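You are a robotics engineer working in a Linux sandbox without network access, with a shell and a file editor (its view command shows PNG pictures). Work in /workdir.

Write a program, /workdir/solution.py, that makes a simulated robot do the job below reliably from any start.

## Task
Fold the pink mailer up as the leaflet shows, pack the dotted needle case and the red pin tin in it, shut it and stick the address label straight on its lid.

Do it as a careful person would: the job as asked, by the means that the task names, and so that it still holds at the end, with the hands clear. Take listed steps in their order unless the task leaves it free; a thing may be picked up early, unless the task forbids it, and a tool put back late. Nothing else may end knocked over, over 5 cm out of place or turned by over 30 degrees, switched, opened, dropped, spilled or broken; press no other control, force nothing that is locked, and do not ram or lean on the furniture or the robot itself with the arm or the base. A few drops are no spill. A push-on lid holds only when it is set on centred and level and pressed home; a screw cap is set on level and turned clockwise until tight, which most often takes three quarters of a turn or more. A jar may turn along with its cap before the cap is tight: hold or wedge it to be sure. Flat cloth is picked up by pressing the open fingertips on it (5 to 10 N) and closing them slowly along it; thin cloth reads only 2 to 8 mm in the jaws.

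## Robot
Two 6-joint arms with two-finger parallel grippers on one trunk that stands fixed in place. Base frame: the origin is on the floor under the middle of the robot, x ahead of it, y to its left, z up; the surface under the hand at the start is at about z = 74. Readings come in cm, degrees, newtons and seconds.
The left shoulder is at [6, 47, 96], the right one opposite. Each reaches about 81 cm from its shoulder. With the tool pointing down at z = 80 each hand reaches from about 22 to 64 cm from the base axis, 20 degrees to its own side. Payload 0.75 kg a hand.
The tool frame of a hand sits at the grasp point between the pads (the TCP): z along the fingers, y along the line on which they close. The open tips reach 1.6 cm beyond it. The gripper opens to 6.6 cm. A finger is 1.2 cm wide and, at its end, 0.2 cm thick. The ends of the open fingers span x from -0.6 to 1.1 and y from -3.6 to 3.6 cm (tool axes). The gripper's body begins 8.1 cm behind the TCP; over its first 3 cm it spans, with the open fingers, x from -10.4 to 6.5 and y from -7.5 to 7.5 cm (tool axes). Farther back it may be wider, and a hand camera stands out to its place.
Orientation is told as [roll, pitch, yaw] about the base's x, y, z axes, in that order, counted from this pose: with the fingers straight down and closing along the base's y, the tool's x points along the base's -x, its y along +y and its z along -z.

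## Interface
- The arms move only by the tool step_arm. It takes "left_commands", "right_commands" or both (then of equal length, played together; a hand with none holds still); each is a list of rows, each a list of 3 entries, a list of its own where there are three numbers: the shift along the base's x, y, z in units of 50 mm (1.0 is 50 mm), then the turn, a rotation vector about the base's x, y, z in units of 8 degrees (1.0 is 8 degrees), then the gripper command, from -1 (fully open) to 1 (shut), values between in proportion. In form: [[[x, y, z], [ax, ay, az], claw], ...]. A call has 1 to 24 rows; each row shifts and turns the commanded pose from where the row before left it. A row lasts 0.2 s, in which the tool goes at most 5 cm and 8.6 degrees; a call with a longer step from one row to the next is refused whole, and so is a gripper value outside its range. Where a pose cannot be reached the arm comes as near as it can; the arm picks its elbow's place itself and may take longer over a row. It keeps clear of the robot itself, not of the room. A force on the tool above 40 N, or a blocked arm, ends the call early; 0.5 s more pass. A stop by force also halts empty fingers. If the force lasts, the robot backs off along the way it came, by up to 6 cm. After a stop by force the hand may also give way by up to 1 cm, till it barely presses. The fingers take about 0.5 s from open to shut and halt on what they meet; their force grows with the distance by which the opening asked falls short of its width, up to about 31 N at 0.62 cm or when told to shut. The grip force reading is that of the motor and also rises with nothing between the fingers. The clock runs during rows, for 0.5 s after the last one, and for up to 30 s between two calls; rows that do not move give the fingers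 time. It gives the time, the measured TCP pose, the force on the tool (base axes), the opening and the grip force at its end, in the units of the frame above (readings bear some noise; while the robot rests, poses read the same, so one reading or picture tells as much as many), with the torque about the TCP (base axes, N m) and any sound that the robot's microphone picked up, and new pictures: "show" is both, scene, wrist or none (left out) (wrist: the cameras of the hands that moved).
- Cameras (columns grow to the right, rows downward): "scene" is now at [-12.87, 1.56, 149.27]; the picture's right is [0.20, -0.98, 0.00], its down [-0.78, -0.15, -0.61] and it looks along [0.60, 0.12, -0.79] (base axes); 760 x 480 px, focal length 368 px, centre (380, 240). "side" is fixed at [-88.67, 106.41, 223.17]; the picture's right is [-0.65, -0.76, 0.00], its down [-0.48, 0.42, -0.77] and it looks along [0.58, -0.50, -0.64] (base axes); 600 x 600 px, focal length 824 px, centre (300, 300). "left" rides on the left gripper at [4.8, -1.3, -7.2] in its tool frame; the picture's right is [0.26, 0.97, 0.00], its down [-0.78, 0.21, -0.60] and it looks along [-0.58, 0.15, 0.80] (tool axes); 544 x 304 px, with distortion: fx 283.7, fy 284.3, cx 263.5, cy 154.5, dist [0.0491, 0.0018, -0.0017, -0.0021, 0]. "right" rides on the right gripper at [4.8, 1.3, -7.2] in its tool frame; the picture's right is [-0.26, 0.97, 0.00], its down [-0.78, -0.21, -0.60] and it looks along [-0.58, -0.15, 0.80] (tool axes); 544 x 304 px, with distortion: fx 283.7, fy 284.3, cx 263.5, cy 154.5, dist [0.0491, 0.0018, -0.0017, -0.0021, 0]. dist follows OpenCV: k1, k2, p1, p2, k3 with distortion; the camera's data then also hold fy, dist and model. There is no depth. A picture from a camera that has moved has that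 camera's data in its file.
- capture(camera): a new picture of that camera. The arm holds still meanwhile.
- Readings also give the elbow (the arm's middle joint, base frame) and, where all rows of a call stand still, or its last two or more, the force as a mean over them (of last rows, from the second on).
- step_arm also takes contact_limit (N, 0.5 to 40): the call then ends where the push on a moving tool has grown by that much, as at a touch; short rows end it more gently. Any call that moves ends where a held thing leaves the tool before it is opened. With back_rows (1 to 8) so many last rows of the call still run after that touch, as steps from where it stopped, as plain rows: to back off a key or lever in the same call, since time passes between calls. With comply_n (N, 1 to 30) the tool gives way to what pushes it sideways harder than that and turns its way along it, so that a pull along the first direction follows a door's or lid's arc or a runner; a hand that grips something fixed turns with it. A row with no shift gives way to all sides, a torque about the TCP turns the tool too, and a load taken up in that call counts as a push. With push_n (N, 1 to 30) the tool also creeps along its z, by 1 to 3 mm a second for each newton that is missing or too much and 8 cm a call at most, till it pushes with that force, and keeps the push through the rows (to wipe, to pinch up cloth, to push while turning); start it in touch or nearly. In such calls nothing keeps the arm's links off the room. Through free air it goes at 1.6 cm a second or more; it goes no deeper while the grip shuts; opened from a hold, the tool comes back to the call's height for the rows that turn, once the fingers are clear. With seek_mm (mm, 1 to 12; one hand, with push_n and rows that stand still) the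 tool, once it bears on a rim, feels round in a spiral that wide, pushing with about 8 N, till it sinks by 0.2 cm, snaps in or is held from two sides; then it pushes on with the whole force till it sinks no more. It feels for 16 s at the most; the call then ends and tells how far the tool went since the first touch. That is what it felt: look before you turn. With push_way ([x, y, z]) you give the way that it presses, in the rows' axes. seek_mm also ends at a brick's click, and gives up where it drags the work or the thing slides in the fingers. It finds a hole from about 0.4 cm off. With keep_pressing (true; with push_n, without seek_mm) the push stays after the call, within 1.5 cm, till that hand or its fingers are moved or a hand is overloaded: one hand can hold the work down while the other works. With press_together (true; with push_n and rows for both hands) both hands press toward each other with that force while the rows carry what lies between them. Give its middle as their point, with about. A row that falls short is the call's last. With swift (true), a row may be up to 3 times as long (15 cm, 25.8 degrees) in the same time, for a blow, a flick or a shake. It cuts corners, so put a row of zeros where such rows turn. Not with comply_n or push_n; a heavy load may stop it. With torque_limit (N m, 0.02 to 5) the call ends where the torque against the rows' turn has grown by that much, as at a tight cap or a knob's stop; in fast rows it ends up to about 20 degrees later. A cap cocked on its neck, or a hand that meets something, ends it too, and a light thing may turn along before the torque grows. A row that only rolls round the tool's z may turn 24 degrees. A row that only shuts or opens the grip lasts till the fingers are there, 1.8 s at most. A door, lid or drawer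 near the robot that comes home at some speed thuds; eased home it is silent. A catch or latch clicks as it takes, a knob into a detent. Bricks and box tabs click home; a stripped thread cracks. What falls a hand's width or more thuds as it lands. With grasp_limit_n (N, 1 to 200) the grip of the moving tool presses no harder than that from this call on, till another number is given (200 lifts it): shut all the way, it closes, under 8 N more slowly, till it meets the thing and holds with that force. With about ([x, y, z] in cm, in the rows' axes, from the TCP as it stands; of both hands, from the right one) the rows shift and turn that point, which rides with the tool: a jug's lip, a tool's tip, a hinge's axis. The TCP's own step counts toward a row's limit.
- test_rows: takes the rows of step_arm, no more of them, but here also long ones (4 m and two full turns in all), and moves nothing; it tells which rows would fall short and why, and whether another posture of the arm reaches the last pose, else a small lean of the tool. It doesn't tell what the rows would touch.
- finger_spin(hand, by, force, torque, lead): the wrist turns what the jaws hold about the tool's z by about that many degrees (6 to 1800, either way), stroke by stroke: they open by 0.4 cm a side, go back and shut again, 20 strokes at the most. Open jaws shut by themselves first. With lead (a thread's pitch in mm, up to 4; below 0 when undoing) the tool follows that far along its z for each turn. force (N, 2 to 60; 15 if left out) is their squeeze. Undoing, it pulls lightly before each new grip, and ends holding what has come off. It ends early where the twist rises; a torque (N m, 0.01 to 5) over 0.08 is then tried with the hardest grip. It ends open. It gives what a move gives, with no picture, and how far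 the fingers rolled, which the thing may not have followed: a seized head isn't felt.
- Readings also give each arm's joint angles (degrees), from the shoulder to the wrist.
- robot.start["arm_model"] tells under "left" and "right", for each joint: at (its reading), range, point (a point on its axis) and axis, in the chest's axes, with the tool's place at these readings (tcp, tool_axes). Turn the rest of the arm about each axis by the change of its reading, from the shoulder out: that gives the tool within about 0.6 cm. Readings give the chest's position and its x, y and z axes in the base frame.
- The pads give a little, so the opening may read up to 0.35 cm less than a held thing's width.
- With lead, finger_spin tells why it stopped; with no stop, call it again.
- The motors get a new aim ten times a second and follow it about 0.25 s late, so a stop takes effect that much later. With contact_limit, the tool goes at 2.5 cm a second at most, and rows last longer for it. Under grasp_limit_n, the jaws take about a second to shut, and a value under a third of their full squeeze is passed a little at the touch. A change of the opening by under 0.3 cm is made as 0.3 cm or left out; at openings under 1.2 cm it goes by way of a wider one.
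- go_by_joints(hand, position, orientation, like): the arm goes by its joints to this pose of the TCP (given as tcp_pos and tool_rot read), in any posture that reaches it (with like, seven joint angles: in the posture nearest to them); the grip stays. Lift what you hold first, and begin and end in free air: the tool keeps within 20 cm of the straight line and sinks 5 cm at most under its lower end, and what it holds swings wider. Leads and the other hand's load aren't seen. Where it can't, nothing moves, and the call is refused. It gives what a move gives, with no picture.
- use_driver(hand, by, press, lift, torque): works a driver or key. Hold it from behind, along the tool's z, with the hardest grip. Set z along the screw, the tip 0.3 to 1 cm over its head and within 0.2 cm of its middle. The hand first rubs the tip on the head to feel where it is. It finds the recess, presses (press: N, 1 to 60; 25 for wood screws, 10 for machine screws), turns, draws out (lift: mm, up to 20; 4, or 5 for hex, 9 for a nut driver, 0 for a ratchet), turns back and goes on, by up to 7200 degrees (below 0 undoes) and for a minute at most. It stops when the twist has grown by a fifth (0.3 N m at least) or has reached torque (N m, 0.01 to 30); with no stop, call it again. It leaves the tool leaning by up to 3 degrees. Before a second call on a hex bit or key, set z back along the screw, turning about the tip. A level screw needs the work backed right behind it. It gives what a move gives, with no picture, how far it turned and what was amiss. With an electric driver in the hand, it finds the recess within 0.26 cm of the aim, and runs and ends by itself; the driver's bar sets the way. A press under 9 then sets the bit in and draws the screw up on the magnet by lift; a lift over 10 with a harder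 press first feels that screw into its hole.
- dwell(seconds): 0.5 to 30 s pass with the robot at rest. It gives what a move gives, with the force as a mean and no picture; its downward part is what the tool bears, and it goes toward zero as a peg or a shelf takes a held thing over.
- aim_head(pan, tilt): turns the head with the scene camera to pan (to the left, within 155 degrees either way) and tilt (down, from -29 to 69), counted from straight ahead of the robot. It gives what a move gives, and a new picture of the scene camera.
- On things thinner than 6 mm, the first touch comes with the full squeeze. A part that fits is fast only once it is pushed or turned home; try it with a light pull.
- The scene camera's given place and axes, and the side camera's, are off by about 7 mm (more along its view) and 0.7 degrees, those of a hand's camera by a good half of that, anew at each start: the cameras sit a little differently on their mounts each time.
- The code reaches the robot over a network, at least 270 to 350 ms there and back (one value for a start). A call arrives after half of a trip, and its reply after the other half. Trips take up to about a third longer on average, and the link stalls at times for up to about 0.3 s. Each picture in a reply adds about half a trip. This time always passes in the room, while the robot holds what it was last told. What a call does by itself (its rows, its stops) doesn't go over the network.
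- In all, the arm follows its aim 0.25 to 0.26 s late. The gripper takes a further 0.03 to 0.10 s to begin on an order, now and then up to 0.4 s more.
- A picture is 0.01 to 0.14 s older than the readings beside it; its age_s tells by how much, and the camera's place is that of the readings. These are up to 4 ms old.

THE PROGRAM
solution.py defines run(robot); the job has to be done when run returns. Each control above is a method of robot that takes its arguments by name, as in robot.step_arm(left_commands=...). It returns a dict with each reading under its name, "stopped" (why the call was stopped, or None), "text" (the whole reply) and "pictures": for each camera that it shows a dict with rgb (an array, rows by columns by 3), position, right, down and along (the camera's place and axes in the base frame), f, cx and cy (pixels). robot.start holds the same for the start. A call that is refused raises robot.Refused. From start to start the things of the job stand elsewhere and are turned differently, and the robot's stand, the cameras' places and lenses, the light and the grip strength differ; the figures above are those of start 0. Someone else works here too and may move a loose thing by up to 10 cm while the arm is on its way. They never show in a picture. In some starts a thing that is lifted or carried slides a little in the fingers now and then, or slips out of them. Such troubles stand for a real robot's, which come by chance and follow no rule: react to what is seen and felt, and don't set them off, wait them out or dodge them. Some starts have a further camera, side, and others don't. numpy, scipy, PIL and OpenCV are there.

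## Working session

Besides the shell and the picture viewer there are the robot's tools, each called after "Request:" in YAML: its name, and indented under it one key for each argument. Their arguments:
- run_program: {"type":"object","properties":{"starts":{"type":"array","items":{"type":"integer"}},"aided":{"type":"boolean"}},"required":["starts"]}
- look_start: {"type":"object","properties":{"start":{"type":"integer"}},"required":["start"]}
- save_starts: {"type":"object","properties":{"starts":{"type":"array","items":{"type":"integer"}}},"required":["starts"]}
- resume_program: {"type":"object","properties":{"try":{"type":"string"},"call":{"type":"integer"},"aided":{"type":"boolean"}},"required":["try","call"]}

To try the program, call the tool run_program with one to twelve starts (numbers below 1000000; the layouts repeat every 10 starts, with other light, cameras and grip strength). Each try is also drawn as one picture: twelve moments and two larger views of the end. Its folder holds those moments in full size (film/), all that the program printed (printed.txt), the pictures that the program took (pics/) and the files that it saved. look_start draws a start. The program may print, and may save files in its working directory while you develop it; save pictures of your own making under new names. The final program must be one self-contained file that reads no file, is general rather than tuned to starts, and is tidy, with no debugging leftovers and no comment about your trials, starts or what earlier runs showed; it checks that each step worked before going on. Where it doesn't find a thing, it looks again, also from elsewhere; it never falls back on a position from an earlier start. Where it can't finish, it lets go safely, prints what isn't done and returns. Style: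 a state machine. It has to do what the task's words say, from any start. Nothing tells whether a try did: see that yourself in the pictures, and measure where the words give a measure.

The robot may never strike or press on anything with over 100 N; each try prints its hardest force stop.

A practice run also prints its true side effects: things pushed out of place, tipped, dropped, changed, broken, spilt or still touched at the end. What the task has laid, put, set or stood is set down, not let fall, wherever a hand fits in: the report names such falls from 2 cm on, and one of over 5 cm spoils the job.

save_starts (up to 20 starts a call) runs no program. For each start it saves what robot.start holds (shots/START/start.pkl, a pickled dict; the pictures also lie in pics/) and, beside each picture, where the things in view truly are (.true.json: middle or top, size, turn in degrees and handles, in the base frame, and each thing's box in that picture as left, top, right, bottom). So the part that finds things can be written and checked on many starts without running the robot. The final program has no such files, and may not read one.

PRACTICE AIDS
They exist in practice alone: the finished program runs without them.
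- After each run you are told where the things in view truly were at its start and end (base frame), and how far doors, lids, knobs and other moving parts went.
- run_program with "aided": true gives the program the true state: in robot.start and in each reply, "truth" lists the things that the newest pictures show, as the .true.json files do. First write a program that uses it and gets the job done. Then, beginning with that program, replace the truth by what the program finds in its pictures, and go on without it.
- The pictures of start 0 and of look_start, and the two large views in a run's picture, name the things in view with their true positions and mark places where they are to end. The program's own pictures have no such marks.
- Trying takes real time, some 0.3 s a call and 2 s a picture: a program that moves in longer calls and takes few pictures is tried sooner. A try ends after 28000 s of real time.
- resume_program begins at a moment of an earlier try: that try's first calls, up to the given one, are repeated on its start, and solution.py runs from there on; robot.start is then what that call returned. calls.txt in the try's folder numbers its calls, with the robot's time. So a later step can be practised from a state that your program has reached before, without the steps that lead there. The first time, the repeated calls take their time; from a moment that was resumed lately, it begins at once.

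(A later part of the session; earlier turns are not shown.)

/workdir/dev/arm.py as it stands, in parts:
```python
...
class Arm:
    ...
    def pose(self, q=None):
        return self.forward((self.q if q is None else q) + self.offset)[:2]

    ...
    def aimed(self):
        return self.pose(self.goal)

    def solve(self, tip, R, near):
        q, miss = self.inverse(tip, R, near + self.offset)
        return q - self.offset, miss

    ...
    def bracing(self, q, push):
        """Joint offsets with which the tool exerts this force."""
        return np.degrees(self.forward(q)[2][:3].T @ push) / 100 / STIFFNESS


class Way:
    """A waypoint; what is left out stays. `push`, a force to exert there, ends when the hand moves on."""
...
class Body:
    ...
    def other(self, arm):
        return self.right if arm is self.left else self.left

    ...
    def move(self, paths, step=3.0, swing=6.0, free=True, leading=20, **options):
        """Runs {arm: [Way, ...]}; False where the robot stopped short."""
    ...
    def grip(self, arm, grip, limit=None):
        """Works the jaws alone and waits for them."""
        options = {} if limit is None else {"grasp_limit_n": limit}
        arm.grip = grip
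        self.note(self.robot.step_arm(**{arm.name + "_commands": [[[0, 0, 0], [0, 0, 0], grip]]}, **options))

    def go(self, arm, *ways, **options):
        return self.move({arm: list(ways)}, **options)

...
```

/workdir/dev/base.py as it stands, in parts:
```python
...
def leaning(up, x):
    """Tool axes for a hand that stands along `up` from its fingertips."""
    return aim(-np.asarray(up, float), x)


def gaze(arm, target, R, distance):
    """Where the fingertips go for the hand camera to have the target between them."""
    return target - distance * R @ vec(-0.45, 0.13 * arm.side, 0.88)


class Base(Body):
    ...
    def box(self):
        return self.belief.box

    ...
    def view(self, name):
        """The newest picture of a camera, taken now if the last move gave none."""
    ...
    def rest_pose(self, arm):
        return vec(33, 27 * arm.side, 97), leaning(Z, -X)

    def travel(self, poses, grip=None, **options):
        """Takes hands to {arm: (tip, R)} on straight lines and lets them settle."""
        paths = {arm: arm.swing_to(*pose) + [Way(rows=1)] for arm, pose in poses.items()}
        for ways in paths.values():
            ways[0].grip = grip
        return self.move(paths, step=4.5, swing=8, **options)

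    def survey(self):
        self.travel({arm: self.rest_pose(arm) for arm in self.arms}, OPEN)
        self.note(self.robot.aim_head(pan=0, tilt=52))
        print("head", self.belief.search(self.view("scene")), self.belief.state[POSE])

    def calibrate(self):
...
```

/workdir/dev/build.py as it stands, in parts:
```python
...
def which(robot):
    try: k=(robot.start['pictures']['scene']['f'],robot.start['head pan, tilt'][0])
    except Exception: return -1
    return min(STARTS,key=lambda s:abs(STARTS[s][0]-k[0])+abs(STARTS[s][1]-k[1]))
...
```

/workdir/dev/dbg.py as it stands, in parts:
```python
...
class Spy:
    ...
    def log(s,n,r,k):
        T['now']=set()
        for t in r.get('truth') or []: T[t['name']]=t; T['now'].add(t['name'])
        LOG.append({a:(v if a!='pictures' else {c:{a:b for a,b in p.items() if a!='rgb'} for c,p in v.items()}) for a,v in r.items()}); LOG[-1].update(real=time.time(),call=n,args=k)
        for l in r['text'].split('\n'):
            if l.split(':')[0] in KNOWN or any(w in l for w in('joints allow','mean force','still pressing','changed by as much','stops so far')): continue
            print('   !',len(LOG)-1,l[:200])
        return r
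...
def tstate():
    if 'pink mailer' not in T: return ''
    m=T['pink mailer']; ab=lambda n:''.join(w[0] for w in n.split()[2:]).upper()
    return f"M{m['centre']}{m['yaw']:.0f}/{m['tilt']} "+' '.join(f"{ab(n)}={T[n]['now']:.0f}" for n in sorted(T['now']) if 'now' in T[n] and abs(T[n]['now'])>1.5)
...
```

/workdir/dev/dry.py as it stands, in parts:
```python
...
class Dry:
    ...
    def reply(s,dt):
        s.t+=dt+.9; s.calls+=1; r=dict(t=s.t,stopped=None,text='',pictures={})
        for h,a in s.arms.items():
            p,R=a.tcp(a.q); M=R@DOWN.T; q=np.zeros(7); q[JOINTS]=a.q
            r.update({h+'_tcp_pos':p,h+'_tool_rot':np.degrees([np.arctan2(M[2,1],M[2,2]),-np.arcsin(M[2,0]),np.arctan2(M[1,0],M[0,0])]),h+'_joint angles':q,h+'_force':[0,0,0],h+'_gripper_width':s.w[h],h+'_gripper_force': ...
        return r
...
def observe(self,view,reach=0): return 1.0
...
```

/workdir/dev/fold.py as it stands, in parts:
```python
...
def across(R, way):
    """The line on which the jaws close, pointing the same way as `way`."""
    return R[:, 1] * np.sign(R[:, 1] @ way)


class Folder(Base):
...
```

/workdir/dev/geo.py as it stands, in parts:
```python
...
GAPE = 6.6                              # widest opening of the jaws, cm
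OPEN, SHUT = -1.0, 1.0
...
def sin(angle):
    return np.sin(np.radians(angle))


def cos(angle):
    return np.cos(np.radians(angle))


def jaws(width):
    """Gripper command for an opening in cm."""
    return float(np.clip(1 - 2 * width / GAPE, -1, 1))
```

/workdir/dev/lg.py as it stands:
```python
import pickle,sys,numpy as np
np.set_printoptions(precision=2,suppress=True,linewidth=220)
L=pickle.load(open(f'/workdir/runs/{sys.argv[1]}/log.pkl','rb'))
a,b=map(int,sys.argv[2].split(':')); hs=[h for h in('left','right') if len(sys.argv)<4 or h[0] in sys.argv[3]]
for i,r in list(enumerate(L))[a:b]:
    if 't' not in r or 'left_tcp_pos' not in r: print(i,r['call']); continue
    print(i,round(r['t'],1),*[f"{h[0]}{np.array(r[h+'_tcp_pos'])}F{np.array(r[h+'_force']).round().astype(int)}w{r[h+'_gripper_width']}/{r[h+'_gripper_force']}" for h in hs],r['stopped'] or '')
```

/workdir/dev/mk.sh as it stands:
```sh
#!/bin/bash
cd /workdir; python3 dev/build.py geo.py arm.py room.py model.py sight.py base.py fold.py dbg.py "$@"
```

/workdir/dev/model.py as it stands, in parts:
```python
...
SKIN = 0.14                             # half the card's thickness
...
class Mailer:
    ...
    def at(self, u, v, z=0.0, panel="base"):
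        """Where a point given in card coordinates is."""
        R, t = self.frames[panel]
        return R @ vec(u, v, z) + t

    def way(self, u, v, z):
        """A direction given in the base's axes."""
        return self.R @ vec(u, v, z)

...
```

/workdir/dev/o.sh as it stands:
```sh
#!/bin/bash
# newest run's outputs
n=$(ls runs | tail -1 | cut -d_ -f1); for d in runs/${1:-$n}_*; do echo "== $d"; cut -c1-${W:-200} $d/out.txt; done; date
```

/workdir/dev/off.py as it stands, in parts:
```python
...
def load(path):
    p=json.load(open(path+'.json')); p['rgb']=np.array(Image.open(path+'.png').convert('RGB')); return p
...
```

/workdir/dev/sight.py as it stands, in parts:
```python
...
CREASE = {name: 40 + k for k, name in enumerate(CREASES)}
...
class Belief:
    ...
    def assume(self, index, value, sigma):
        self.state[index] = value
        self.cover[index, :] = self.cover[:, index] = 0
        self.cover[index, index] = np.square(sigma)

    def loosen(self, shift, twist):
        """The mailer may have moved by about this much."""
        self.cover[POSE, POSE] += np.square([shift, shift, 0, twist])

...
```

```bash
cd /workdir; for f in 18 19 20; do echo "--- e$f"; cut -c1-220 dev/e$f.py; done; W=160 dev/o.sh 028 | grep -v '^   !' | head -60
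```

```text
--- e18
def main(robot):
    b=Base(robot); L,R=b.arms; s=which(robot.r)
    b.survey(); b.calibrate()
    P=dict(A=(12,2,6,5),B=(12,4,10,8),C=(25,3,8,6),D=(6,3,8,6),E=(12,3,9,0),F=(35,2,8,5))
    seq=iter({7:'ACBDEFACBDEF',9:'CDEFABCDEFAB',5:'EFABCDEFABCD'}[s])
    jobs=[(("back ear",1),12.68,7.3,4.73,80),(("back ear",-1),12.68,7.3,4.73,80),(("front ear",1),12.68,-7.3,4.73,80),(("front ear",-1),12.68,-7.3,4.73,80),
          (("rim",1),19.69,-2.6,5.6,80),(("rim",-1),19.69,-2.6,5.6,80)]
    for (name,eu,ev,r,top) in jobs:
        key=next(seq); tilt,pn,N,jaw=P[key]
        box=b.box; side=name[1]; arm=R if side>0 else L; oth=b.other(arm); out=box.u*side
        Rr=leaning(Z*cos(tilt)+out*sin(tilt),-box.v); y=Rr[:,1]*np.sign(Rr[:,1]@out)
        hold=box.at(-5*side,ev,SKIN); Rh=leaning(Z*cos(25)-out*sin(25),out)
        edge=box.at(eu*side,ev,-SKIN); p=edge+.7*out-3.3*y
        b.move({a:[Way(a.aimed[0]+Z*max(0,83-a.tip[2]))] for a in b.arms})
        b.travel({oth:(hold+3*Z,Rh),arm:(p+3*Z,Rr)},OPEN); oth.grip=SHUT
        b.move({oth:[Way(hold,rows=3),Way(push=-22*Z,rows=2)],arm:[Way(p+.6*Z,rows=3)]},grasp_limit_n=200)
        ft=lambda:box.local(arm.tip+y*arm.width/2)*(side,1,1)-(eu,ev,-SKIN)
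        t0=ft(); a0=p+.6*Z-.7*out
        b.go(arm,Way(rows=5),Way(a0,rows=7),Way(push=-N*out,rows=7),Way(rows=2),free=False,push_n=pn,push_way=[0,0,-1])
        t1=ft(); F1=box.local(arm.force+box.place)*(side,1,1)
        if jaw: b.grip(arm,SHUT,jaw)
        t2=ft(); w=arm.width
        arc=lambda k:Way(a0+r*(sin(k)*Z-(1-cos(k))*out),push=N*(-out*cos(k)-Z*sin(k))*(1-k/160))
        b.go(arm,*[arc(k) for k in (5,10,15,20,25)],step=.15,free=False); t3=ft(); w3=arm.width
        b.go(arm,*[arc(k) for k in (35,45,55,65,75)],step=.4,free=False); t4=ft(); w4=arm.width
        b.move({oth:[Way(rows=3),Way(hold+3*Z)],arm:[Way(arm.tip+2*out+1*Z,grip=OPEN,rows=3),Way(arm.tip+5*out+6*Z)]},grasp_limit_n=200)
        Rv=leaning(Z*cos(15)+out*sin(15),-box.v); tgt=box.at((eu-2)*side,ev)
        b.travel({arm:(gaze(arm,tgt,Rv,11),Rv)},show='wrist')
        names=[name]+([("inner",side),("outer",side)] if name[0]=='rim' else [])
        for n in names: b.belief.assume(CREASE[n],20 if n[0]!='outer' else 5,20 if n[0]!='outer' else 8)
        b.belief.loosen(.3,1); pickle.dump((b.belief.state,b.belief.cover,arm.name,arm.q,b.reply['pictures']),open(f'v{len(LOG)-1}.pkl','wb'))
        sh=b.belief.observe(b.view(arm.name),20)
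        print(name,key,t0,'slide',t1,F1,'shut',t2,w,'25:',t3,w3,'75:',t4,w4,'=>',[round(b.box.angle[n]) for n in names],round(sh,2))
--- e19
def main(robot):
    b=Base(robot); L,R=b.arms; s=which(robot.r)
    b.survey(); b.calibrate()
    P=dict(A=(15,3,.6,4,.25),B=(25,3,.6,4,.25),C=(15,2,.4,3,.5),D=(10,3,.8,6,.25),E=(20,2,.4,5,.6))
    seq=iter({7:'ACBDEAB',9:'CDEABCD',5:'EABCDEA'}[s])
    jobs=[("front",2.8,-10.6,(0,-1)),(("back ear",1),12.68,7.3,(1,0)),(("back ear",-1),-12.68,7.3,(-1,0)),(("front ear",1),12.68,-7.5,(1,0)),(("front ear",-1),-12.68,-7.5,(-1,0)),
          (("inner",1),19.69,-2.6,(1,0)),(("inner",-1),-19.69,-2.6,(-1,0))]
    for (name,eu,ev,o) in jobs[1:]+jobs[:1]:
        key=next(seq); tilt,pn,over,jaw,step=P[key]
        box=b.box; side=np.sign(eu); arm=R if side>0 else L; oth=b.other(arm); out=box.way(*o,0); along=box.v if o[0] else box.u
        Rr=leaning(Z*cos(tilt)+out*sin(tilt),-along); y=Rr[:,1]*np.sign(Rr[:,1]@out)
        hold=box.at(-5*side,ev,SKIN); Rh=leaning(Z*cos(25)-out*sin(25),out)
        if name=='front': hold=box.at(2,4.5,SKIN); Rh=leaning(box.way(-.6,.15,.8),box.way(1,-.3,0))
        edge=box.at(eu,ev,-SKIN); p=edge+.7*out-3.3*y
        b.move({a:[Way(a.aimed[0]+Z*max(0,84-a.tip[2]))] for a in b.arms})
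        b.travel({oth:(hold+3*Z,Rh),arm:(p+3*Z,Rr)},OPEN); oth.grip=SHUT
        b.move({oth:[Way(hold,rows=3),Way(push=-20*Z,rows=2)],arm:[Way(p+.5*Z,rows=3)]},grasp_limit_n=200)
        F=np.array([out,along,Z]); ft=lambda:F@(arm.tip+y*arm.width/2-edge)
        a0=p+.5*Z-(.7+over)*out
        b.go(arm,Way(rows=5),Way(a0,rows=11),Way(rows=2),free=False,push_n=pn,push_way=[0,0,-1])
        t1=ft(); F1=F@arm.force
        b.grip(arm,SHUT,jaw); t2=ft(); w=arm.width; F2=F@arm.force
        b.go(arm,Way(a0+3*Z),step=step,free=False); t3=ft(); w3=arm.width; F3=F@arm.force
        b.go(arm,Way(a0+6*Z-1*out),step=step*1.5,free=False); t4=ft(); w4=arm.width
        b.move({oth:[Way(rows=3),Way(hold+3*Z)],arm:[Way(arm.tip+2*out+1*Z,grip=OPEN,rows=3),Way(arm.tip+5*out+5*Z)]},grasp_limit_n=200)
        Rv=leaning(Z*cos(15)+out*sin(15),-along); tgt=edge-2*out
        b.travel({arm:(gaze(arm,tgt,Rv,11),Rv)},show='wrist')
        names=[name]+([("rim",side),("outer",side)] if name[0]=='inner' else [])
        for n in names: b.belief.assume(CREASE[n],20 if n==name else 2,20 if n==name else 4)
        b.belief.loosen(.3,1); pickle.dump((b.belief.state,b.belief.cover,arm.name,arm.q,b.reply['pictures']),open(f'v{len(LOG)-1}.pkl','wb'))
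        sh=b.belief.observe(b.view(arm.name),20)
        print(name,key,'slide',t1,F1,'shut',t2,w,round(F2[0]),'3:',t3,w3,round(F3[0]),'6:',t4,w4,'=>',[round(b.box.angle[n]) for n in names],round(sh,2))
--- e20
TN={("back ear",1):'right back ear',("back ear",-1):'left back ear',("front ear",1):'right front ear',("front ear",-1):'left front ear',"front":"front wall"}
def main(robot):
    b=Base(robot); L,R=b.arms; s=which(robot.r)
    b.survey(); b.calibrate()
    seq=iter({7:[(6,4,1),(30,4,1),(15,9,1),(15,4,0)],9:[(30,9,1),(6,9,1),(45,4,1),(15,4,1)],5:[(15,9,0),(45,9,1),(30,4,0),(6,4,0)]}[s])
    jobs=[(("front ear",1),12.68,-7.7,(1,0)),(("front ear",-1),-12.68,-7.7,(-1,0)),(("back ear",1),12.68,7.0,(1,0)),(("back ear",-1),-12.68,7.0,(-1,0))]
    for (name,eu,ev,o) in jobs:
        tilt,jaw,fb=next(seq)
        box=b.box; side=np.sign(eu); arm=R if side>0 else L; oth=b.other(arm); out=box.way(*o,0); along=box.v if o[0] else box.u
        Rr=leaning(Z*cos(tilt)+out*sin(tilt),-along); y=Rr[:,1]*np.sign(Rr[:,1]@out)
        hold=box.at(-5*side,ev,SKIN); Rh=leaning(Z*cos(25)-out*sin(25),out)
        edge=box.at(eu,ev,-SKIN); p=edge+.7*out-3.3*y
        b.move({a:[Way(a.aimed[0]+Z*max(0,84-a.tip[2]))] for a in b.arms})
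        b.travel({oth:(hold+3*Z,Rh),arm:(p+3*Z,Rr)},OPEN); oth.grip=SHUT
        b.move({oth:[Way(hold,rows=3),Way(push=-22*Z,rows=2)],arm:[Way(p+.5*Z,rows=3)]},grasp_limit_n=200)
        F=np.array([out,along,Z])
        def ft():
            tip,A=arm.pose(); return F@(tip+A[:,1]*np.sign(A[:,1]@out)*arm.width/2-edge)
        a0=p+.5*Z-1.3*out
        b.go(arm,Way(rows=5),Way(a0,rows=11),Way(rows=2),free=False,push_n=3,push_way=[0,0,-1])
        b.grip(arm,SHUT,jaw); t0=ft(); print(name,(tilt,jaw,fb),t0,F@arm.force,arm.width)
        ang=lambda:T['pink mailer '+TN[name]]['now']; best=0; line=[]
        for k in range(30):
            f=F@arm.force; d=.25*Z if ang()<20 else .4*Z
            if arm.width<3: d=d-.35*out
            b.go(arm,Way(arm.aimed[0]+d+fb*np.clip(.07*f[1],-.3,.3)*along,rows=2),free=False,leading=0)
            t=ft(); a=ang(); f=F@arm.force; best=max(best,a)
            if t[2]-t0[2]>.05 or a>.5: line.append(f"{a:.0f}:{t[2]-t0[2]-4.73*sin(a):.2f},{t[0]-t0[0]+4.73*(1-cos(a)):.2f},{t[1]-t0[1]:.1f}|{f[0]:.0f},{f[1]:.0f}")
            if a<best-3 or t[2]-t0[2]-4.73*sin(a)>.7 or a>55: break
        print('  ',' '.join(line),'w',arm.width)
        b.move({oth:[Way(rows=3),Way(hold+3*Z)],arm:[Way(arm.tip+2*out+1*Z,grip=OPEN,rows=3),Way(arm.tip+5*out+5*Z)]},grasp_limit_n=200)
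== runs/028_start0
model head 0.8957654723127035 [36.36 -8.   75.23  6.29]
left 0.98 | 
right 1.0 | 
left 0.86 | 
right 0.85 | 
left 0.96 | 
right 0.9 | 
left 0.88 | 
right 0.74 | 
left 1.0 | 
right 0.99 | 
cal [39.72 -8.91 75.18] 6.039965021038889 | 
{ 8.150184561319993 -1.9220500116196867e-18
  pry -0.03 3.47 [-4.3 -4.4 -0.8] | 
  pry 0.13 2.92 [-6.2 -0.4 -2.4] | 
  pry 0.84 2.96 [-9.3  5.   0.9] | 
  pry 1.48 3.0 [-10.8   4.6   1.1] | 
  pry 1.89 3.0 [-10.    2.2   2.1] | 
  pry 3.42 0.0 [-0.6  1.9 -0.5] | 
pried True | 
ear 0.375 27.0
scoop False 0.0 | 
drag True [35.5   2.3  75.18] | 
  tilted [-0.43  0.15 -0.07] [0.  0.  0.5] | 
look [0.3  0.38] | 
     n 30 t 89 [35.5   2.3  75.18] -90.0 {'back': 20, ('back ear', -1): 37}
  pry 0.28 2.77 [-6.7 -6.7  3.9] | 
  pry 0.5 2.69 [-6.7 -4.2  1.6] | 
  pry 0.95 2.73 [-9.4 -6.2  1.6] | 
  pry 1.9 2.65 [-1.8 -0.1 -0.1] | 
  pry 2.17 0.39 [-0.1  2.5 -0.7] | 
pried False | 
look [0.02 0.03] | 
     n 44 t 131 [35.5   2.3  75.18] -90.0 {'front': 8, 'back': 20, ('back ear', -1): 37}
  pry 0.23 3.04 [-4.6 -5.8  5.6] | 
  pry 0.6 2.5 [-4.8 -4.7  2.8] | 
  pry 1.37 1.01 [ 1.7  2.3 -0.4] | 
  pry 1.66 0.51 [ 0.   1.3 -3. ] | 
pried False | 
look [0.02 0.05] | 
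     n 57 t 172 [35.5   2.3  75.18] -90.0 {'front': 8, 'back': 20, ('back ear', -1): 37}
  pry 0.29 2.85 [-5.5 -5.8  6.9] | 
  pry 0.41 2.77 [-3.8 -2.1  1.2] | 
  pry 1.16 1.33 [2.2 1.  0.8] | 
  pry 1.78 0.43 [-0.3  0.2 -4.9] | 
pried False | 
look [0.25 0.03] | 
     n 70 t 212 [35.5   2.3  75.18] -90.0 {'front': 8, 'back': 20, ('back ear', -1): 37}
front 0.030120481927710843 25.0
  bent [ 0.66 -1.43 -1.61] [-2.4 -4.4  1.9] | 
look [0.25 0.04] | 
     n 78 t 237 [35.5   2.3  75.18] -90.0 {'front': 83, 'back': 20, ('back ear', -1): 37}
  pinch 0.0 | 
  roll [-0.17 -0.03 -0.11] [ 0.86  1.37 -0.57] [ 1.8 -1.7 -1.7] 0.0 | 
  roll [-0.49  0.18 -0.54] [ 1.87  1.96 -0.76] [ 1.7 -0.9 -1.8] 0.0 | 
  roll [-0.81  0.54 -1.1 ] [ 2.91  2.3  -0.58] [ 1.9 -1.3 -2.7] 0.0 | 
  roll [-0.75  0.85 -1.36] [ 3.59  2.83 -0.55] [0.5 0.1 0.3] 0.0 | 
look [0.2  0.22] | 
     n 90 t 273 [35.5   2.3  75.18] -90.0 {'front': 83, 'back': 80, ('back ear', -1): -5}
```

```bash
cd /workdir; cat > dev/e22.py <<'EOF'
TN={("back ear",1):['right back ear'],("back ear",-1):['left back ear'],("front ear",1):['right front ear'],("front ear",-1):['left front ear'],"front":["front wall"],
    ("inner",1):['right inner wall','right wall top','right outer wall'],("inner",-1):['left inner wall','left wall top','left outer wall']}
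def dry_main(robot): main(robot,which(robot))
def main(robot,n=None):
    b=Folder(robot); L,R=b.arms; n=which(robot.r) if n is None else n
    b.survey(); b.calibrate()
    seq=iter({7:'ABCABCA',2:'BCABCAB',5:'CABCABC',6:'BBCCBCA'}[n])
    jobs=[(("front ear",-1),-12.68,-7.2,(-1,0),42),(("front ear",1),12.68,-7.2,(1,0),42),("front",-4,-10.61,(0,-1),36),(("inner",1),19.69,0,(1,0),42),(("inner",-1),-19.69,0,(-1,0),42),(("back ear",-1),-12.68,7.1,(-1,0),26)]
    for (name,eu,ev,o,top) in jobs:
        key=next(seq); box=b.box; side=np.sign(eu); arm=R if side>0 else L; out=box.way(*o,0); along=box.v if o[0] else -side*box.u
        ang=lambda:'/'.join(f"{T['pink mailer '+k]['now']:.0f}" for k in TN[name]) if T else ''
        Ra=lambda a:leaning(Z*cos(a)+out*sin(a),-along)
        edge=box.at(eu,ev,-SKIN); F=np.array([out,along,Z])
        def ft():
            tip,A=arm.pose(); y=across(A,out); tq=np.array(b.reply.get(arm.name+'_wrist_torque',[0,0,0]))@np.cross(Z,out)
            return f"{ang()} o{F@(tip+y*arm.width/2-edge)} a{np.degrees(np.arcsin(-y[2])):.1f} w{arm.width} F{(F@arm.force).round()} M{tq:.2f}"
        outer=lambda p,a,w=GAPE:Way(p-across(Ra(a),out)*w/2,Ra(a))
        w=outer(edge+.6*out+.5*Z,5.5)
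        b.move({a:[Way(a.aimed[0]+Z*max(0,84-a.tip[2]))] for a in b.arms},grasp_limit_n=200)
        b.travel({b.other(arm):b.rest_pose(b.other(arm)),arm:(w.tip+4*Z,w.R)},OPEN)
        b.go(arm,Way(w.tip,rows=4))
        b.go(arm,Way(rows=5),Way(arm.aimed[0]-1.0*out,rows=9),Way(rows=1),free=False,push_n=3,push_way=[0,0,-1])
        print(name,key,'slid',ft())
        tip,A=arm.aimed; p=tip+across(A,out)*GAPE/2; p[2]=edge[2]
        # the creep has lowered the command: count it into the aim
        arm.goal=arm.solve(outer(p,5.5).tip,A,arm.goal)[0]; arm.told=arm.told
        P=-14*Z; ways=[]
        if key=='A': angs=[(1.9,GAPE)]
        else: angs=[(3.9,GAPE),(2.9,6.28),(1.9,5.96),(.9,5.64)] if name!='front' else [(3.4,GAPE),(2.4,6.28),(1.4,5.96)]
        for a,wd in angs:
            k=outer(p+Z*max(0,(2.4-a))*.115-out*(GAPE-wd)*.25,a,wd); k.grip=jaws(wd); k.push=P; k.rows=4; ways.append(k)
        arm.told=arm.goal+arm.lead+arm.bracing(arm.goal,-3*Z)*0
        b.go(arm,*ways,free=False); print('   window',ft())
        if key!='C': b.grip(arm,SHUT,5); print('   shut',ft())
        a0,wd=angs[-1]; wd=min(wd,arm.width) if key!='C' else wd
        tip,A=arm.aimed; anchor=tip-across(A,out)*wd/2; LL={"front":5.46}.get(name,4.72 if 'ear' in name[0] else 5.5); a_=max(wd-LL,0)
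        for lo,hi in ((a0,-8),(-8,-20),(-20,-top)):
            ways=[]
            for a in np.linspace(lo,hi,5)[1:]:
                ww=np.sqrt(LL**2+a_**2+2*LL*a_*cos(a*1.2))
                ways.append(Way(anchor+across(Ra(a),out)*ww/2,Ra(a),push=P,rows=2,grip=None if key!='C' else jaws(wd-.32*(1+(a<-12)+(a<-30)))))
            b.go(arm,*ways,free=False); print('   ',hi,ft())
        b.go(arm,Way(grip=OPEN,push=0*Z,rows=4),Way(arm.aimed[0]+1.5*out+3*Z,Ra(-top/2)),grasp_limit_n=200)
        Rv=leaning(Z*cos(12)+out*sin(12),-along)
        b.travel({arm:(gaze(arm,edge-5*out,Rv,12),Rv)},show='wrist')
        names=[name]+([("rim",side)] if name[0]=='inner' else [])
        for k in names: b.belief.assume(CREASE[k],12,8)
        b.belief.loosen(.6,2); sh=b.belief.observe(b.view(arm.name),30)
        print('   =>',ang(),[round(b.box.angle[k]) for k in names],round(sh,2),b.box.place,round(b.box.yaw,1),tstate()[:30])
EOF
sed -n '/def move/,/return True/p' dev/arm.py | head -5; grep -n "push_n" dev/arm.py; python3 dev/lg.py 028_start3 8:13 l; python3 - <<'EOF'
import pickle
L=pickle.load(open('/workdir/runs/028_start3/log.pkl','rb'))
print(L[10]['text']); print([(i,round(L[i]['t'],1)) for i in (19,20,30,95) if 't' in L[i]])
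EOF
sed -n '95,97p' runs/028_start3/calls.txt
```

```text
    def move(self, paths, step=3.0, swing=6.0, free=True, leading=20, **options):
        """Runs {arm: [Way, ...]}; False where the robot stopped short."""
        plans = {}
        for arm, rows in self.spread(paths, step, swing).items():
            goal, lead, plans[arm] = arm.goal, arm.lead, []
203:            if short or "push_n" in options:
8 30.5 l[32.78 15.62 77.22]F[-1  1  0]w6.6/0.1 
9 31.7 l[32.79 15.59 77.22]F[-2  1  2]w6.6/0.0 
10 36.1 l[33.23 14.82 76.77]F[-4  7  2]w6.6/0.0 
11 41.9 l[33.19 14.89 76.71]F[-6  8  3]w6.35/4.3 
12 44.1 l[33.08 15.14 76.73]F[-3  6 -1]w5.7/3.1 
t: 36.1
left_tcp_pos: [33.23, 14.82, 76.77]
left_tool_rot: [-6.8, -1.2, 24.3]
left_force: [-3.5, 6.6, 1.9]
left_mean force: [-4.82, 6.21, 2.01]
left_wrist_torque: [-0.04, 0.02, 0.02]
left_gripper_width: 6.6
left_gripper_force: 0.0
left_joint angles: [49.4, 29.6, 0.0, 109.2, 1.4, 34.4, 72.5]
left_elbow: [18.99, 31.8, 119.1]
right_tcp_pos: [39.78, 0.92, 76.64]
right_tool_rot: [11.6, 21.7, -59.7]
right_force: [4.3, 2.1, 29.5]
right_mean force: [3.34, 3.51, 29.24]
right_wrist_torque: [0.08, -0.04, 0.02]
right_gripper_width: 0.0
right_gripper_force: 19.0
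right_joint angles: [49.4, 49.9, 0.0, 72.2, 24.5, 41.8, 95.2]
right_elbow: [23.4, -26.7, 110.8]
left joints allow a turn about the tool's z of: [240.0, -100.0]
chest position: [-0.05, 0.01, 96.01]
chest axes: [[1.0, 0.0, 0.0004], [0.0, 1.0, -0.0001], [-0.0004, 0.0001, 1.0]]
head pan, tilt: [0.0, 52.0]
[(19, 59.6), (30, 87.9), (95, 283.0)]
95 283.0 s step_arm
96 284.1 s capture
```

```bash
cd /workdir; sed -i 's/arm.aimed\[0\]-1.0\*out,rows=9/arm.aimed[0]-1.3*out,rows=10/' dev/e22.py; dev/mk.sh e22.py; python3 dev/dry.py 7,2,5,6 0.3 2>&1 | grep -E '^==|\[|sim time' | grep -v -E 'slid|window|shut|^    -|=>|head' | cut -c1-220
```

```text
== start 7
    [main:1037] l tips-table -0.2 @0
    [main:1037] r tips-table -0.2 @0
    [main:1037] l tips-table 0.3 @0
    [main:1037] r tips-table 0.0 @0
    [main:1037] l tips-table 0.1 @0
    [main:1036] l limit 0.2 [ 52.8  68.9  31.7 -17.3  98.9  48.1] @3
    [main:1037] l limit 0.2 [ 52.8  68.9  31.7 -17.3  98.9  48.1] @0; l tips-table 0.3 @0
sim time 176 calls 71
== start 2
    [main:1037] l tips-table -0.2 @0
    [main:1037] r tips-table 0.1 @0
    [main:1037] l tips-table 0.1 @0
    [main:1014] r feeder 0.2 finger@0
    [main:1015] r feeder -0.7 finger@0
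    [main:1016] r feeder -0.7 finger@0
    [main:1027] r feeder -0.0 finger@0
    [main:1037] r tips-table 0.1 @0
    [main:1037] l tips-table 0.1 @0
    [main:1037] l tips-table 0.0 @0
sim time 176 calls 71
== start 5
    [main:1036] l reach -5.6 @3; l limit 0.0 [ 63.9  70.   24.1  -8.1 100.6  63.5] @3
    [main:1036] l reach -18.9 @3; l limit 0.0 [ 64.4  70.    2.  -10.3 116.7  61.3] @0
    [main:1037] r tips-table -0.2 @0
    [main:1036] l reach -13.1 @3; l limit 0.0 [ 60.4  70.   24.8  13.4  91.5 -30.3] @2
    [main:1036] l reach -13.9 @3; l limit 0.0 [ 58.9  70.    2.   19.1 113.9 -24.9] @0
    [main:1037] r tips-table 0.1 @0
    print('== start',n); ROBOT=Dry(int(n)); G['DRY']=ROBOT; G['dry_main'](ROBOT); print('sim time',round(ROBOT.t),'calls',ROBOT.calls)
AssertionError: ([-0.47774870702595107, 0.049964236692399314, -0.1274151139389204], [-0.6186461501625335, 0.26734907310435085, 0.8817764816126747], -1.0)
```

```bash
cd /workdir; sed -i "s/{7:'ABCABCA',2:'BCABCAB',5:'CABCABC',6:'BBCCBCA'}/{7:'ABCABCA',17:'BCABCAB',27:'CABCABC',6:'BBCCBCA'}/" dev/e22.py; dev/mk.sh e22.py; python3 dev/dry.py 6 0.3 2>&1 | grep -E '^==|\[|sim time' | grep -v -E 'slid|window|shut|^    -|=>|head' | cut -c1-220
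```

```text
== start 6
    [main:1015] l plate -0.0 cube@0
    [main:1016] l plate -0.0 cube@1
    [main:1027] l plate -0.6 cube@1
    [main:1036] l plate -0.7 cube@3
    [main:1036] l plate -0.7 cube@0
    [main:1036] l plate -0.7 cube@0
    [main:1037] l tips-table -0.2 @0; l plate -0.7 cube@0
    [main:1039] l plate -0.2 tip@1
    [main:1015] r plate -0.0 cube@0
    [main:1016] r plate -0.0 cube@1
    [main:1027] r plate -0.6 cube@1
    [main:1036] r plate -0.7 cube@3
    [main:1036] r plate -0.7 cube@0
    [main:1036] r plate -0.7 cube@0
    [main:1037] r tips-table -0.2 @0; r plate -0.7 cube@0
    [main:1039] r plate -0.5 tip@0
    [main:1014] l plate -0.7 tip@1
    [main:1015] l plate -0.7 tip@0
    [main:1016] l plate -0.7 tip@0
    [main:1027] l plate -0.7 finger@0
    [main:1036] l plate -0.7 finger@0
    [main:1037] l tips-table 0.3 @0; l plate -0.0 tip@1
    [main:1039] l plate -0.7 tip@0
    [main:1013] l plate 0.2 tip@0
    [main:1037] r tips-table 0.1 @0
    [main:1037] l tips-table 0.1 @0
    [main:1036] l reach -1.7 @3; l limit 0.0 [ 58.9  70.   27.8 -13.4 102.9  57.3] @3
    [main:1037] l limit 0.0 [ 59.   70.   25.  -13.9 104.9  57. ] @0
sim time 178 calls 70
```

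Request:
run_program:
  starts: [7,17,27,6]
  aided: true

```text
start 7: the program ran to its end; ended at 200 s after 71 calls; force stops 0; side effects: none; picture: runs/029_start7/film.png
truly, at the start (base frame, cm): pink mailer middle [34.7, 1.0, 75.0], turned -95.0 degrees; dotted needle case middle [54.7, 28.7, 75.7], turned 35.0 degrees; pink mailer inside top [35.1, 1.0, 75.2], turned -95.0 degrees; red pin tin middle [31.1, 30.2, 75.7], turned 161.0 degrees; address label middle [40.8, -32.6, 82.4], turned -91.0 degrees; pink mailer left inner wall middle [36.2, 18.1, 75.0], turned to -0.0 degrees (shut 90.0, open 0.0); pink mailer left wall top middle [35.9, 15.2, 75.0], turned to -0.0 degrees (shut 90.0, open 0.0); pink mailer left outer wall middle [35.7, 12.1, 75.0], turned to 0.0 degrees (shut 90.0, open 0.0); pink mailer right wall top middle [33.5, -13.1, 75.0], turned to -0.0 degrees (shut 90.0, open 0.0); pink mailer left back ear middle [43.3, 10.6, 75.0], turned to 0.0 degrees (shut 90.0, open 0.0); pink mailer right outer wall middle [33.8, -10.0, 75.0], turned to 0.0 degrees (shut 90.0, open 0.0); pink mailer right inner wall middle [33.3, -16.1, 75.0], turned to -0.0 degrees (shut 90.0, open 0.0); pink mailer left front ear middle [27.9, 11.9, 75.0], turned to -0.0 degrees (shut 90.0, open 0.0); pink mailer right front ear middle [26.1, -8.5, 75.0], turned to -0.0 degrees (shut 90.0, open 0.0); pink mailer right back ear middle [41.6, -9.8, 75.0], turned to 0.0 degrees (shut 90.0, open 0.0); black project board middle [40.9, -3.6, 74.4], turned -91.0 degrees
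truly, at the end (base frame, cm): pink mailer middle [36.5, -0.1, 75.1], turned -96.0 degrees; dotted needle case middle [54.7, 28.7, 75.7], turned 35.0 degrees; pink mailer inside top [36.9, -0.2, 75.2], turned -96.0 degrees; red pin tin middle [31.2, 30.2, 75.7], turned 161.0 degrees; address label middle [40.8, -32.7, 82.4], turned -91.0 degrees; pink mailer left outer wall middle [37.6, 10.9, 75.1], turned to 0.2 degrees (shut 90.0, open 0.0); pink mailer front wall middle [28.7, 0.7, 75.4], turned to 7.7 degrees (shut 90.0, open 0.0); pink mailer left front ear middle [29.9, 10.8, 75.5], turned to 2.9 degrees (shut 90.0, open 0.0); pink mailer left wall top middle [37.9, 14.0, 75.1], turned to 1.0 degrees (shut 90.0, open 0.0); pink mailer left back ear middle [45.3, 9.3, 75.3], turned to 7.1 degrees (shut 90.0, open 0.0); pink mailer back wall middle [44.4, -0.9, 75.1], turned to 0.1 degrees (shut 90.0, open 0.0); black project board middle [41.0, -3.7, 74.4], turned -91.0 degrees; pink mailer left inner wall middle [38.2, 16.9, 75.8], turned to 13.5 degrees (shut 90.0, open 0.0); pink mailer right front ear middle [27.9, -9.3, 76.4], turned to 25.6 degrees (shut 90.0, open 0.0); pink mailer right outer wall middle [35.4, -11.2, 75.1], turned to 0.0 degrees (shut 90.0, open 0.0); pink mailer right back ear middle [43.2, -11.1, 75.1], turned to 0.0 degrees (shut 90.0, open 0.0)
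truly, parts that move: pink mailer left inner wall turns from 90 (shut) to 0 (open) degrees: -0 at the start, -0 to 37.6 on the way, 13.5 at the end; pink mailer left wall top turns from 90 (shut) to 0 (open) degrees: -0 at the start, -0 to 12 on the way, 1 at the end; pink mailer left outer wall turns from 90 (shut) to 0 (open) degrees: 0 at the start, -0.2 to 0.5 on the way, 0.2 at the end; pink mailer right wall top turns from 90 (shut) to 0 (open) degrees: -0 at the start, -0 to 12.3 on the way, 1.3 at the end; pink mailer left back ear turns from 90 (shut) to 0 (open) degrees: 0 at the start, 0 to 25.7 on the way, 7.1 at the end; pink mailer right outer wall turns from 90 (shut) to 0 (open) degrees: 0 at the start, -0.2 to 0.2 on the way, 0 at the end; pink mailer right inner wall turns from 90 (shut) to 0 (open) degrees: -0 at the start, -0 to 44 on the way, 17.7 at the end; pink mailer left front ear turns from 90 (shut) to 0 (open) degrees: -0 at the start, -0 to 13.8 on the way, 2.9 at the end

start 17: the program ran to its end; ended at 204 s after 71 calls; force stops 0; side effects: none; picture: runs/029_start17/film.png
truly, at the start (base frame, cm): pink mailer middle [34.7, 1.0, 75.0], turned -95.0 degrees; dotted needle case middle [54.7, 28.7, 75.7], turned 35.0 degrees; pink mailer inside top [35.1, 1.0, 75.2], turned -95.0 degrees; red pin tin middle [31.1, 30.2, 75.7], turned 161.0 degrees; address label middle [40.8, -32.6, 82.4], turned -91.0 degrees; pink mailer left inner wall middle [36.2, 18.1, 75.0], turned to -0.0 degrees (shut 90.0, open 0.0); pink mailer right front ear middle [26.1, -8.5, 75.0], turned to -0.0 degrees (shut 90.0, open 0.0); pink mailer left wall top middle [35.9, 15.2, 75.0], turned to -0.0 degrees (shut 90.0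, open 0.0); pink mailer right outer wall middle [33.8, -10.0, 75.0], turned to 0.0 degrees (shut 90.0, open 0.0); pink mailer right wall top middle [33.5, -13.1, 75.0], turned to -0.0 degrees (shut 90.0, open 0.0); pink mailer left outer wall middle [35.7, 12.1, 75.0], turned to 0.0 degrees (shut 90.0, open 0.0); pink mailer front wall middle [26.9, 1.7, 75.0], turned to 0.0 degrees (shut 90.0, open 0.0); pink mailer right inner wall middle [33.3, -16.1, 75.0], turned to -0.0 degrees (shut 90.0, open 0.0); pink mailer left front ear middle [27.9, 11.9, 75.0], turned to -0.0 degrees (shut 90.0, open 0.0); pink mailer left back ear middle [43.3, 10.6, 75.0], turned to 0.0 degrees (shut 90.0, open 0.0); pink mailer right back ear middle [41.6, -9.8, 75.0], turned to 0.0 degrees (shut 90.0, open 0.0)
truly, at the end (base frame, cm): pink mailer middle [36.9, 0.0, 75.0], turned -96.0 degrees; dotted needle case middle [54.7, 28.7, 75.7], turned 35.0 degrees; pink mailer inside top [37.3, 0.0, 75.2], turned -96.0 degrees; red pin tin middle [31.2, 30.2, 75.7], turned 161.0 degrees; address label middle [40.8, -32.7, 82.4], turned -91.0 degrees; pink mailer left outer wall middle [38.1, 11.0, 75.0], turned to 0.1 degrees (shut 90.0, open 0.0); pink mailer left back ear middle [45.7, 9.3, 75.3], turned to 7.3 degrees (shut 90.0, open 0.0); pink mailer left wall top middle [38.4, 14.1, 75.1], turned to -0.0 degrees (shut 90.0, open 0.0); pink mailer left front ear middle [30.3, 10.8, 76.0], turned to 24.6 degrees (shut 90.0, open 0.0); pink mailer left inner wall middle [38.8, 17.1, 75.1], turned to 0.5 degrees (shut 90.0, open 0.0); pink mailer back wall middle [44.7, -0.9, 75.0], turned to 0.0 degrees (shut 90.0, open 0.0); black project board middle [40.9, -3.6, 74.4], turned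 -91.0 degrees; pink mailer front wall middle [29.0, 0.9, 75.1], turned to 0.5 degrees (shut 90.0, open 0.0); pink mailer left lid wing middle [53.5, 7.4, 75.1], turned to 0.1 degrees (shut 90.0, open 0.0); pink mailer lid middle [52.4, -1.7, 75.0], turned to 0.0 degrees (shut 90.0, open 0.0); pink mailer right back ear middle [43.4, -11.0, 75.0], turned to 0.0 degrees (shut 90.0, open 0.0)
truly, parts that move: pink mailer left inner wall turns from 90 (shut) to 0 (open) degrees: -0 at the start, -0.2 to 10.5 on the way, 0.5 at the end; pink mailer right front ear turns from 90 (shut) to 0 (open) degrees: -0 at the start, -0 to 12.6 on the way, 0.2 at the end; pink mailer left wall top turns from 90 (shut) to 0 (open) degrees: -0 at the start, -0.8 to 2.3 on the way, -0 at the end; pink mailer right outer wall turns from 90 (shut) to 0 (open) degrees: 0 at the start, -0.2 to 0.4 on the way, -0 at the end; pink mailer right wall top turns from 90 (shut) to 0 (open) degrees: -0 at the start, -0 to 8.4 on the way, 0.8 at the end; pink mailer left outer wall turns from 90 (shut) to 0 (open) degrees: 0 at the start, -0.1 to 0.2 on the way, 0.1 at the end; pink mailer front wall turns from 90 (shut) to 0 (open) degrees: 0 at the start, 0 to 0.7 on the way, 0.5 at the end; pink mailer right inner wall turns from 90 (shut) to 0 (open) degrees: -0 at the start, -0 to 41.4 on the way, 16.1 at the end

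start 27: the program ran to its end; ended at 201 s after 71 calls; force stops 0; side effects: none; picture: runs/029_start27/film.png
truly, at the start (base frame, cm): pink mailer middle [34.7, 1.0, 75.0], turned -95.0 degrees; dotted needle case middle [54.7, 28.7, 75.7], turned 35.0 degrees; pink mailer inside top [35.1, 1.0, 75.2], turned -95.0 degrees; red pin tin middle [31.1, 30.2, 75.7], turned 161.0 degrees; address label middle [40.8, -32.6, 82.4], turned -91.0 degrees; pink mailer left inner wall middle [36.2, 18.1, 75.0], turned to -0.0 degrees (shut 90.0, open 0.0); pink mailer left wall top middle [35.9, 15.2, 75.0], turned to -0.0 degrees (shut 90.0, open 0.0); pink mailer left outer wall middle [35.7, 12.1, 75.0], turned to 0.0 degrees (shut 90.0, open 0.0); pink mailer left back ear middle [43.3, 10.6, 75.0], turned to 0.0 degrees (shut 90.0, open 0.0); pink mailer left front ear middle [27.9, 11.9, 75.0], turned to -0.0 degrees (shut 90.0, open 0.0); pink mailer left lid wing middle [51.1, 8.9, 75.0], turned to 0.0 degrees (shut 90.0, open 0.0); pink mailer right front ear middle [26.1, -8.5, 75.0], turned to -0.0 degrees (shut 90.0, open 0.0); pink mailer front wall middle [26.9, 1.7, 75.0], turned to 0.0 degrees (shut 90.0, open 0.0); pink mailer right outer wall middle [33.8, -10.0, 75.0], turned to 0.0 degrees (shut 90.0, open 0.0); pink mailer right wall top middle [33.5, -13.1, 75.0], turned to -0.0 degrees (shut 90.0, open 0.0); pink mailer right inner wall middle [33.3, -16.1, 75.0], turned to -0.0 degrees (shut 90.0, open 0.0)
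truly, at the end (base frame, cm): pink mailer middle [34.9, 0.4, 75.0], turned -94.0 degrees; dotted needle case middle [54.7, 28.7, 75.7], turned 35.0 degrees; pink mailer inside top [35.3, 0.4, 75.2], turned -94.0 degrees; red pin tin middle [31.2, 30.2, 75.7], turned 161.0 degrees; address label middle [40.8, -32.7, 82.4], turned -91.0 degrees; pink mailer left outer wall middle [35.6, 11.5, 75.1], turned to 0.1 degrees (shut 90.0, open 0.0); pink mailer left back ear middle [43.3, 10.1, 75.6], turned to 13.8 degrees (shut 90.0, open 0.0); pink mailer left wall top middle [35.8, 14.6, 75.1], turned to 2.0 degrees (shut 90.0, open 0.0); pink mailer left inner wall middle [36.0, 17.4, 75.9], turned to 15.4 degrees (shut 90.0, open 0.0); pink mailer left front ear middle [27.9, 11.1, 75.5], turned to 8.5 degrees (shut 90.0, open 0.0); pink mailer back wall middle [42.8, -0.1, 75.0], turned to -0.0 degrees (shut 90.0, open 0.0); pink mailer left lid wing middle [51.2, 8.6, 75.1], turned to 0.2 degrees (shut 90.0, open 0.0); pink mailer front wall middle [27.1, 0.9, 75.2], turned to 3.4 degrees (shut 90.0, open 0.0); black project board middle [40.9, -3.6, 74.4], turned -91.0 degrees; pink mailer lid middle [50.6, -0.6, 75.1], turned to 0.0 degrees (shut 90.0, open 0.0); pink mailer right back ear middle [42.0, -10.3, 75.1], turned to 0.0 degrees (shut 90.0, open 0.0)
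truly, parts that move: pink mailer left inner wall turns from 90 (shut) to 0 (open) degrees: -0 at the start, -0.1 to 40 on the way, 15.4 at the end; pink mailer left wall top turns from 90 (shut) to 0 (open) degrees: -0 at the start, -0 to 12.3 on the way, 2 at the end; pink mailer left outer wall turns from 90 (shut) to 0 (open) degrees: 0 at the start, -0.2 to 0.3 on the way, 0.1 at the end; pink mailer left back ear turns from 90 (shut) to 0 (open) degrees: 0 at the start, 0 to 35.4 on the way, 13.8 at the end; pink mailer left front ear turns from 90 (shut) to 0 (open) degrees: -0 at the start, -0 to 26.7 on the way, 8.5 at the end; pink mailer left lid wing turns from 90 (shut) to 0 (open) degrees: 0 at the start, 0 to 0.2 on the way, 0.2 at the end; pink mailer right front ear turns from 90 (shut) to 0 (open) degrees: -0 at the start, -0 to 61.4 on the way, 27.3 at the end; pink mailer front wall turns from 90 (shut) to 0 (open) degrees: 0 at the start, 0 to 12.5 on the way, 3.4 at the end

start 6: the program ran to its end; ended at 177 s after 70 calls; force stops 0; side effects: none; picture: runs/029_start6/film.png
truly, at the start (base frame, cm): pink mailer middle [29.6, -3.6, 75.0], turned -91.0 degrees; dotted needle case middle [46.8, 23.9, 75.7], turned -99.0 degrees; pink mailer inside top [30.0, -3.6, 75.2], turned -91.0 degrees; red pin tin middle [29.1, 20.5, 75.7], turned -108.0 degrees; address label middle [36.5, -32.8, 82.4], turned -91.0 degrees; pink mailer right outer wall middle [29.4, -14.7, 75.0], turned to 0.0 degrees (shut 90.0, open 0.0); pink mailer right back ear middle [37.1, -14.0, 75.0], turned to 0.0 degrees (shut 90.0, open 0.0); pink mailer right wall top middle [29.3, -17.8, 75.0], turned to -0.0 degrees (shut 90.0,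 open 0.0); pink mailer right inner wall middle [29.2, -20.8, 75.0], turned to -0.0 degrees (shut 90.0, open 0.0); pink mailer back wall middle [37.5, -3.8, 75.0], turned to -0.0 degrees (shut 90.0, open 0.0); black project board middle [36.6, -3.7, 74.4], turned -91.0 degrees; pink mailer right front ear middle [21.6, -13.6, 75.0], turned to -0.0 degrees (shut 90.0, open 0.0); pink mailer right lid wing middle [45.1, -13.1, 75.0], turned to 0.0 degrees (shut 90.0, open 0.0); pink mailer left inner wall middle [30.0, 13.6, 75.0], turned to -0.0 degrees (shut 90.0, open 0.0); pink mailer left wall top middle [30.0, 10.6, 75.0], turned to -0.0 degrees (shut 90.0, open 0.0); pink mailer left outer wall middle [29.9, 7.5, 75.0], turned to 0.0 degrees (shut 90.0, open 0.0)
truly, at the end (base frame, cm): pink mailer middle [30.2, -4.3, 75.0], turned -91.0 degrees; dotted needle case middle [46.8, 23.9, 75.7], turned -99.0 degrees; pink mailer inside top [30.6, -4.4, 75.2], turned -91.0 degrees; red pin tin middle [29.1, 20.6, 75.7], turned -108.0 degrees; address label middle [36.5, -32.8, 82.4], turned -91.0 degrees; pink mailer left outer wall middle [30.4, 6.8, 75.1], turned to 0.2 degrees (shut 90.0, open 0.0); pink mailer left back ear middle [38.2, 5.7, 75.4], turned to 7.7 degrees (shut 90.0, open 0.0); pink mailer left wall top middle [30.5, 9.8, 75.1], turned to 1.1 degrees (shut 90.0, open 0.0); pink mailer left inner wall middle [30.6, 12.7, 75.8], turned to 14.7 degrees (shut 90.0, open 0.0); pink mailer left front ear middle [22.7, 6.1, 75.0], turned to 0.0 degrees (shut 90.0, open 0.0); black project board middle [36.6, -3.7, 74.4], turned -91.0 degrees; pink mailer back wall middle [38.1, -4.6, 75.1], turned to 0.2 degrees (shut 90.0, open 0.0); pink mailer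 front wall middle [22.3, -4.1, 75.0], turned to 0.0 degrees (shut 90.0, open 0.0); pink mailer left lid wing middle [46.1, 4.4, 75.1], turned to 0.3 degrees (shut 90.0, open 0.0); pink mailer lid middle [45.8, -4.7, 75.1], turned to 0.3 degrees (shut 90.0, open 0.0); label feeder middle [41.0, -32.9, 78.6], turned -91.0 degrees
truly, parts that move: pink mailer right outer wall turns from 90 (shut) to 0 (open) degrees: 0 at the start, -0.1 to 0 on the way, -0 at the end; pink mailer right back ear turns from 90 (shut) to 0 (open) degrees: 0 at the start, 0 to 0 on the way, 0 at the end; pink mailer right wall top turns from 90 (shut) to 0 (open) degrees: -0 at the start, -0 to 1.2 on the way, 0 at the end; pink mailer right inner wall turns from 90 (shut) to 0 (open) degrees: -0 at the start, -0 to 43.6 on the way, 17.6 at the end; pink mailer back wall turns from 90 (shut) to 0 (open) degrees: -0 at the start, -0 to 0.3 on the way, 0.2 at the end; pink mailer right front ear turns from 90 (shut) to 0 (open) degrees: -0 at the start, -0 to 0.1 on the way, 0.1 at the end; pink mailer right lid wing turns from 90 (shut) to 0 (open) degrees: 0 at the start, 0 to 0.1 on the way, 0.1 at the end; pink mailer left inner wall turns from 90 (shut) to 0 (open) degrees: -0 at the start, -0 to 39.1 on the way, 14.7 at the end
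```

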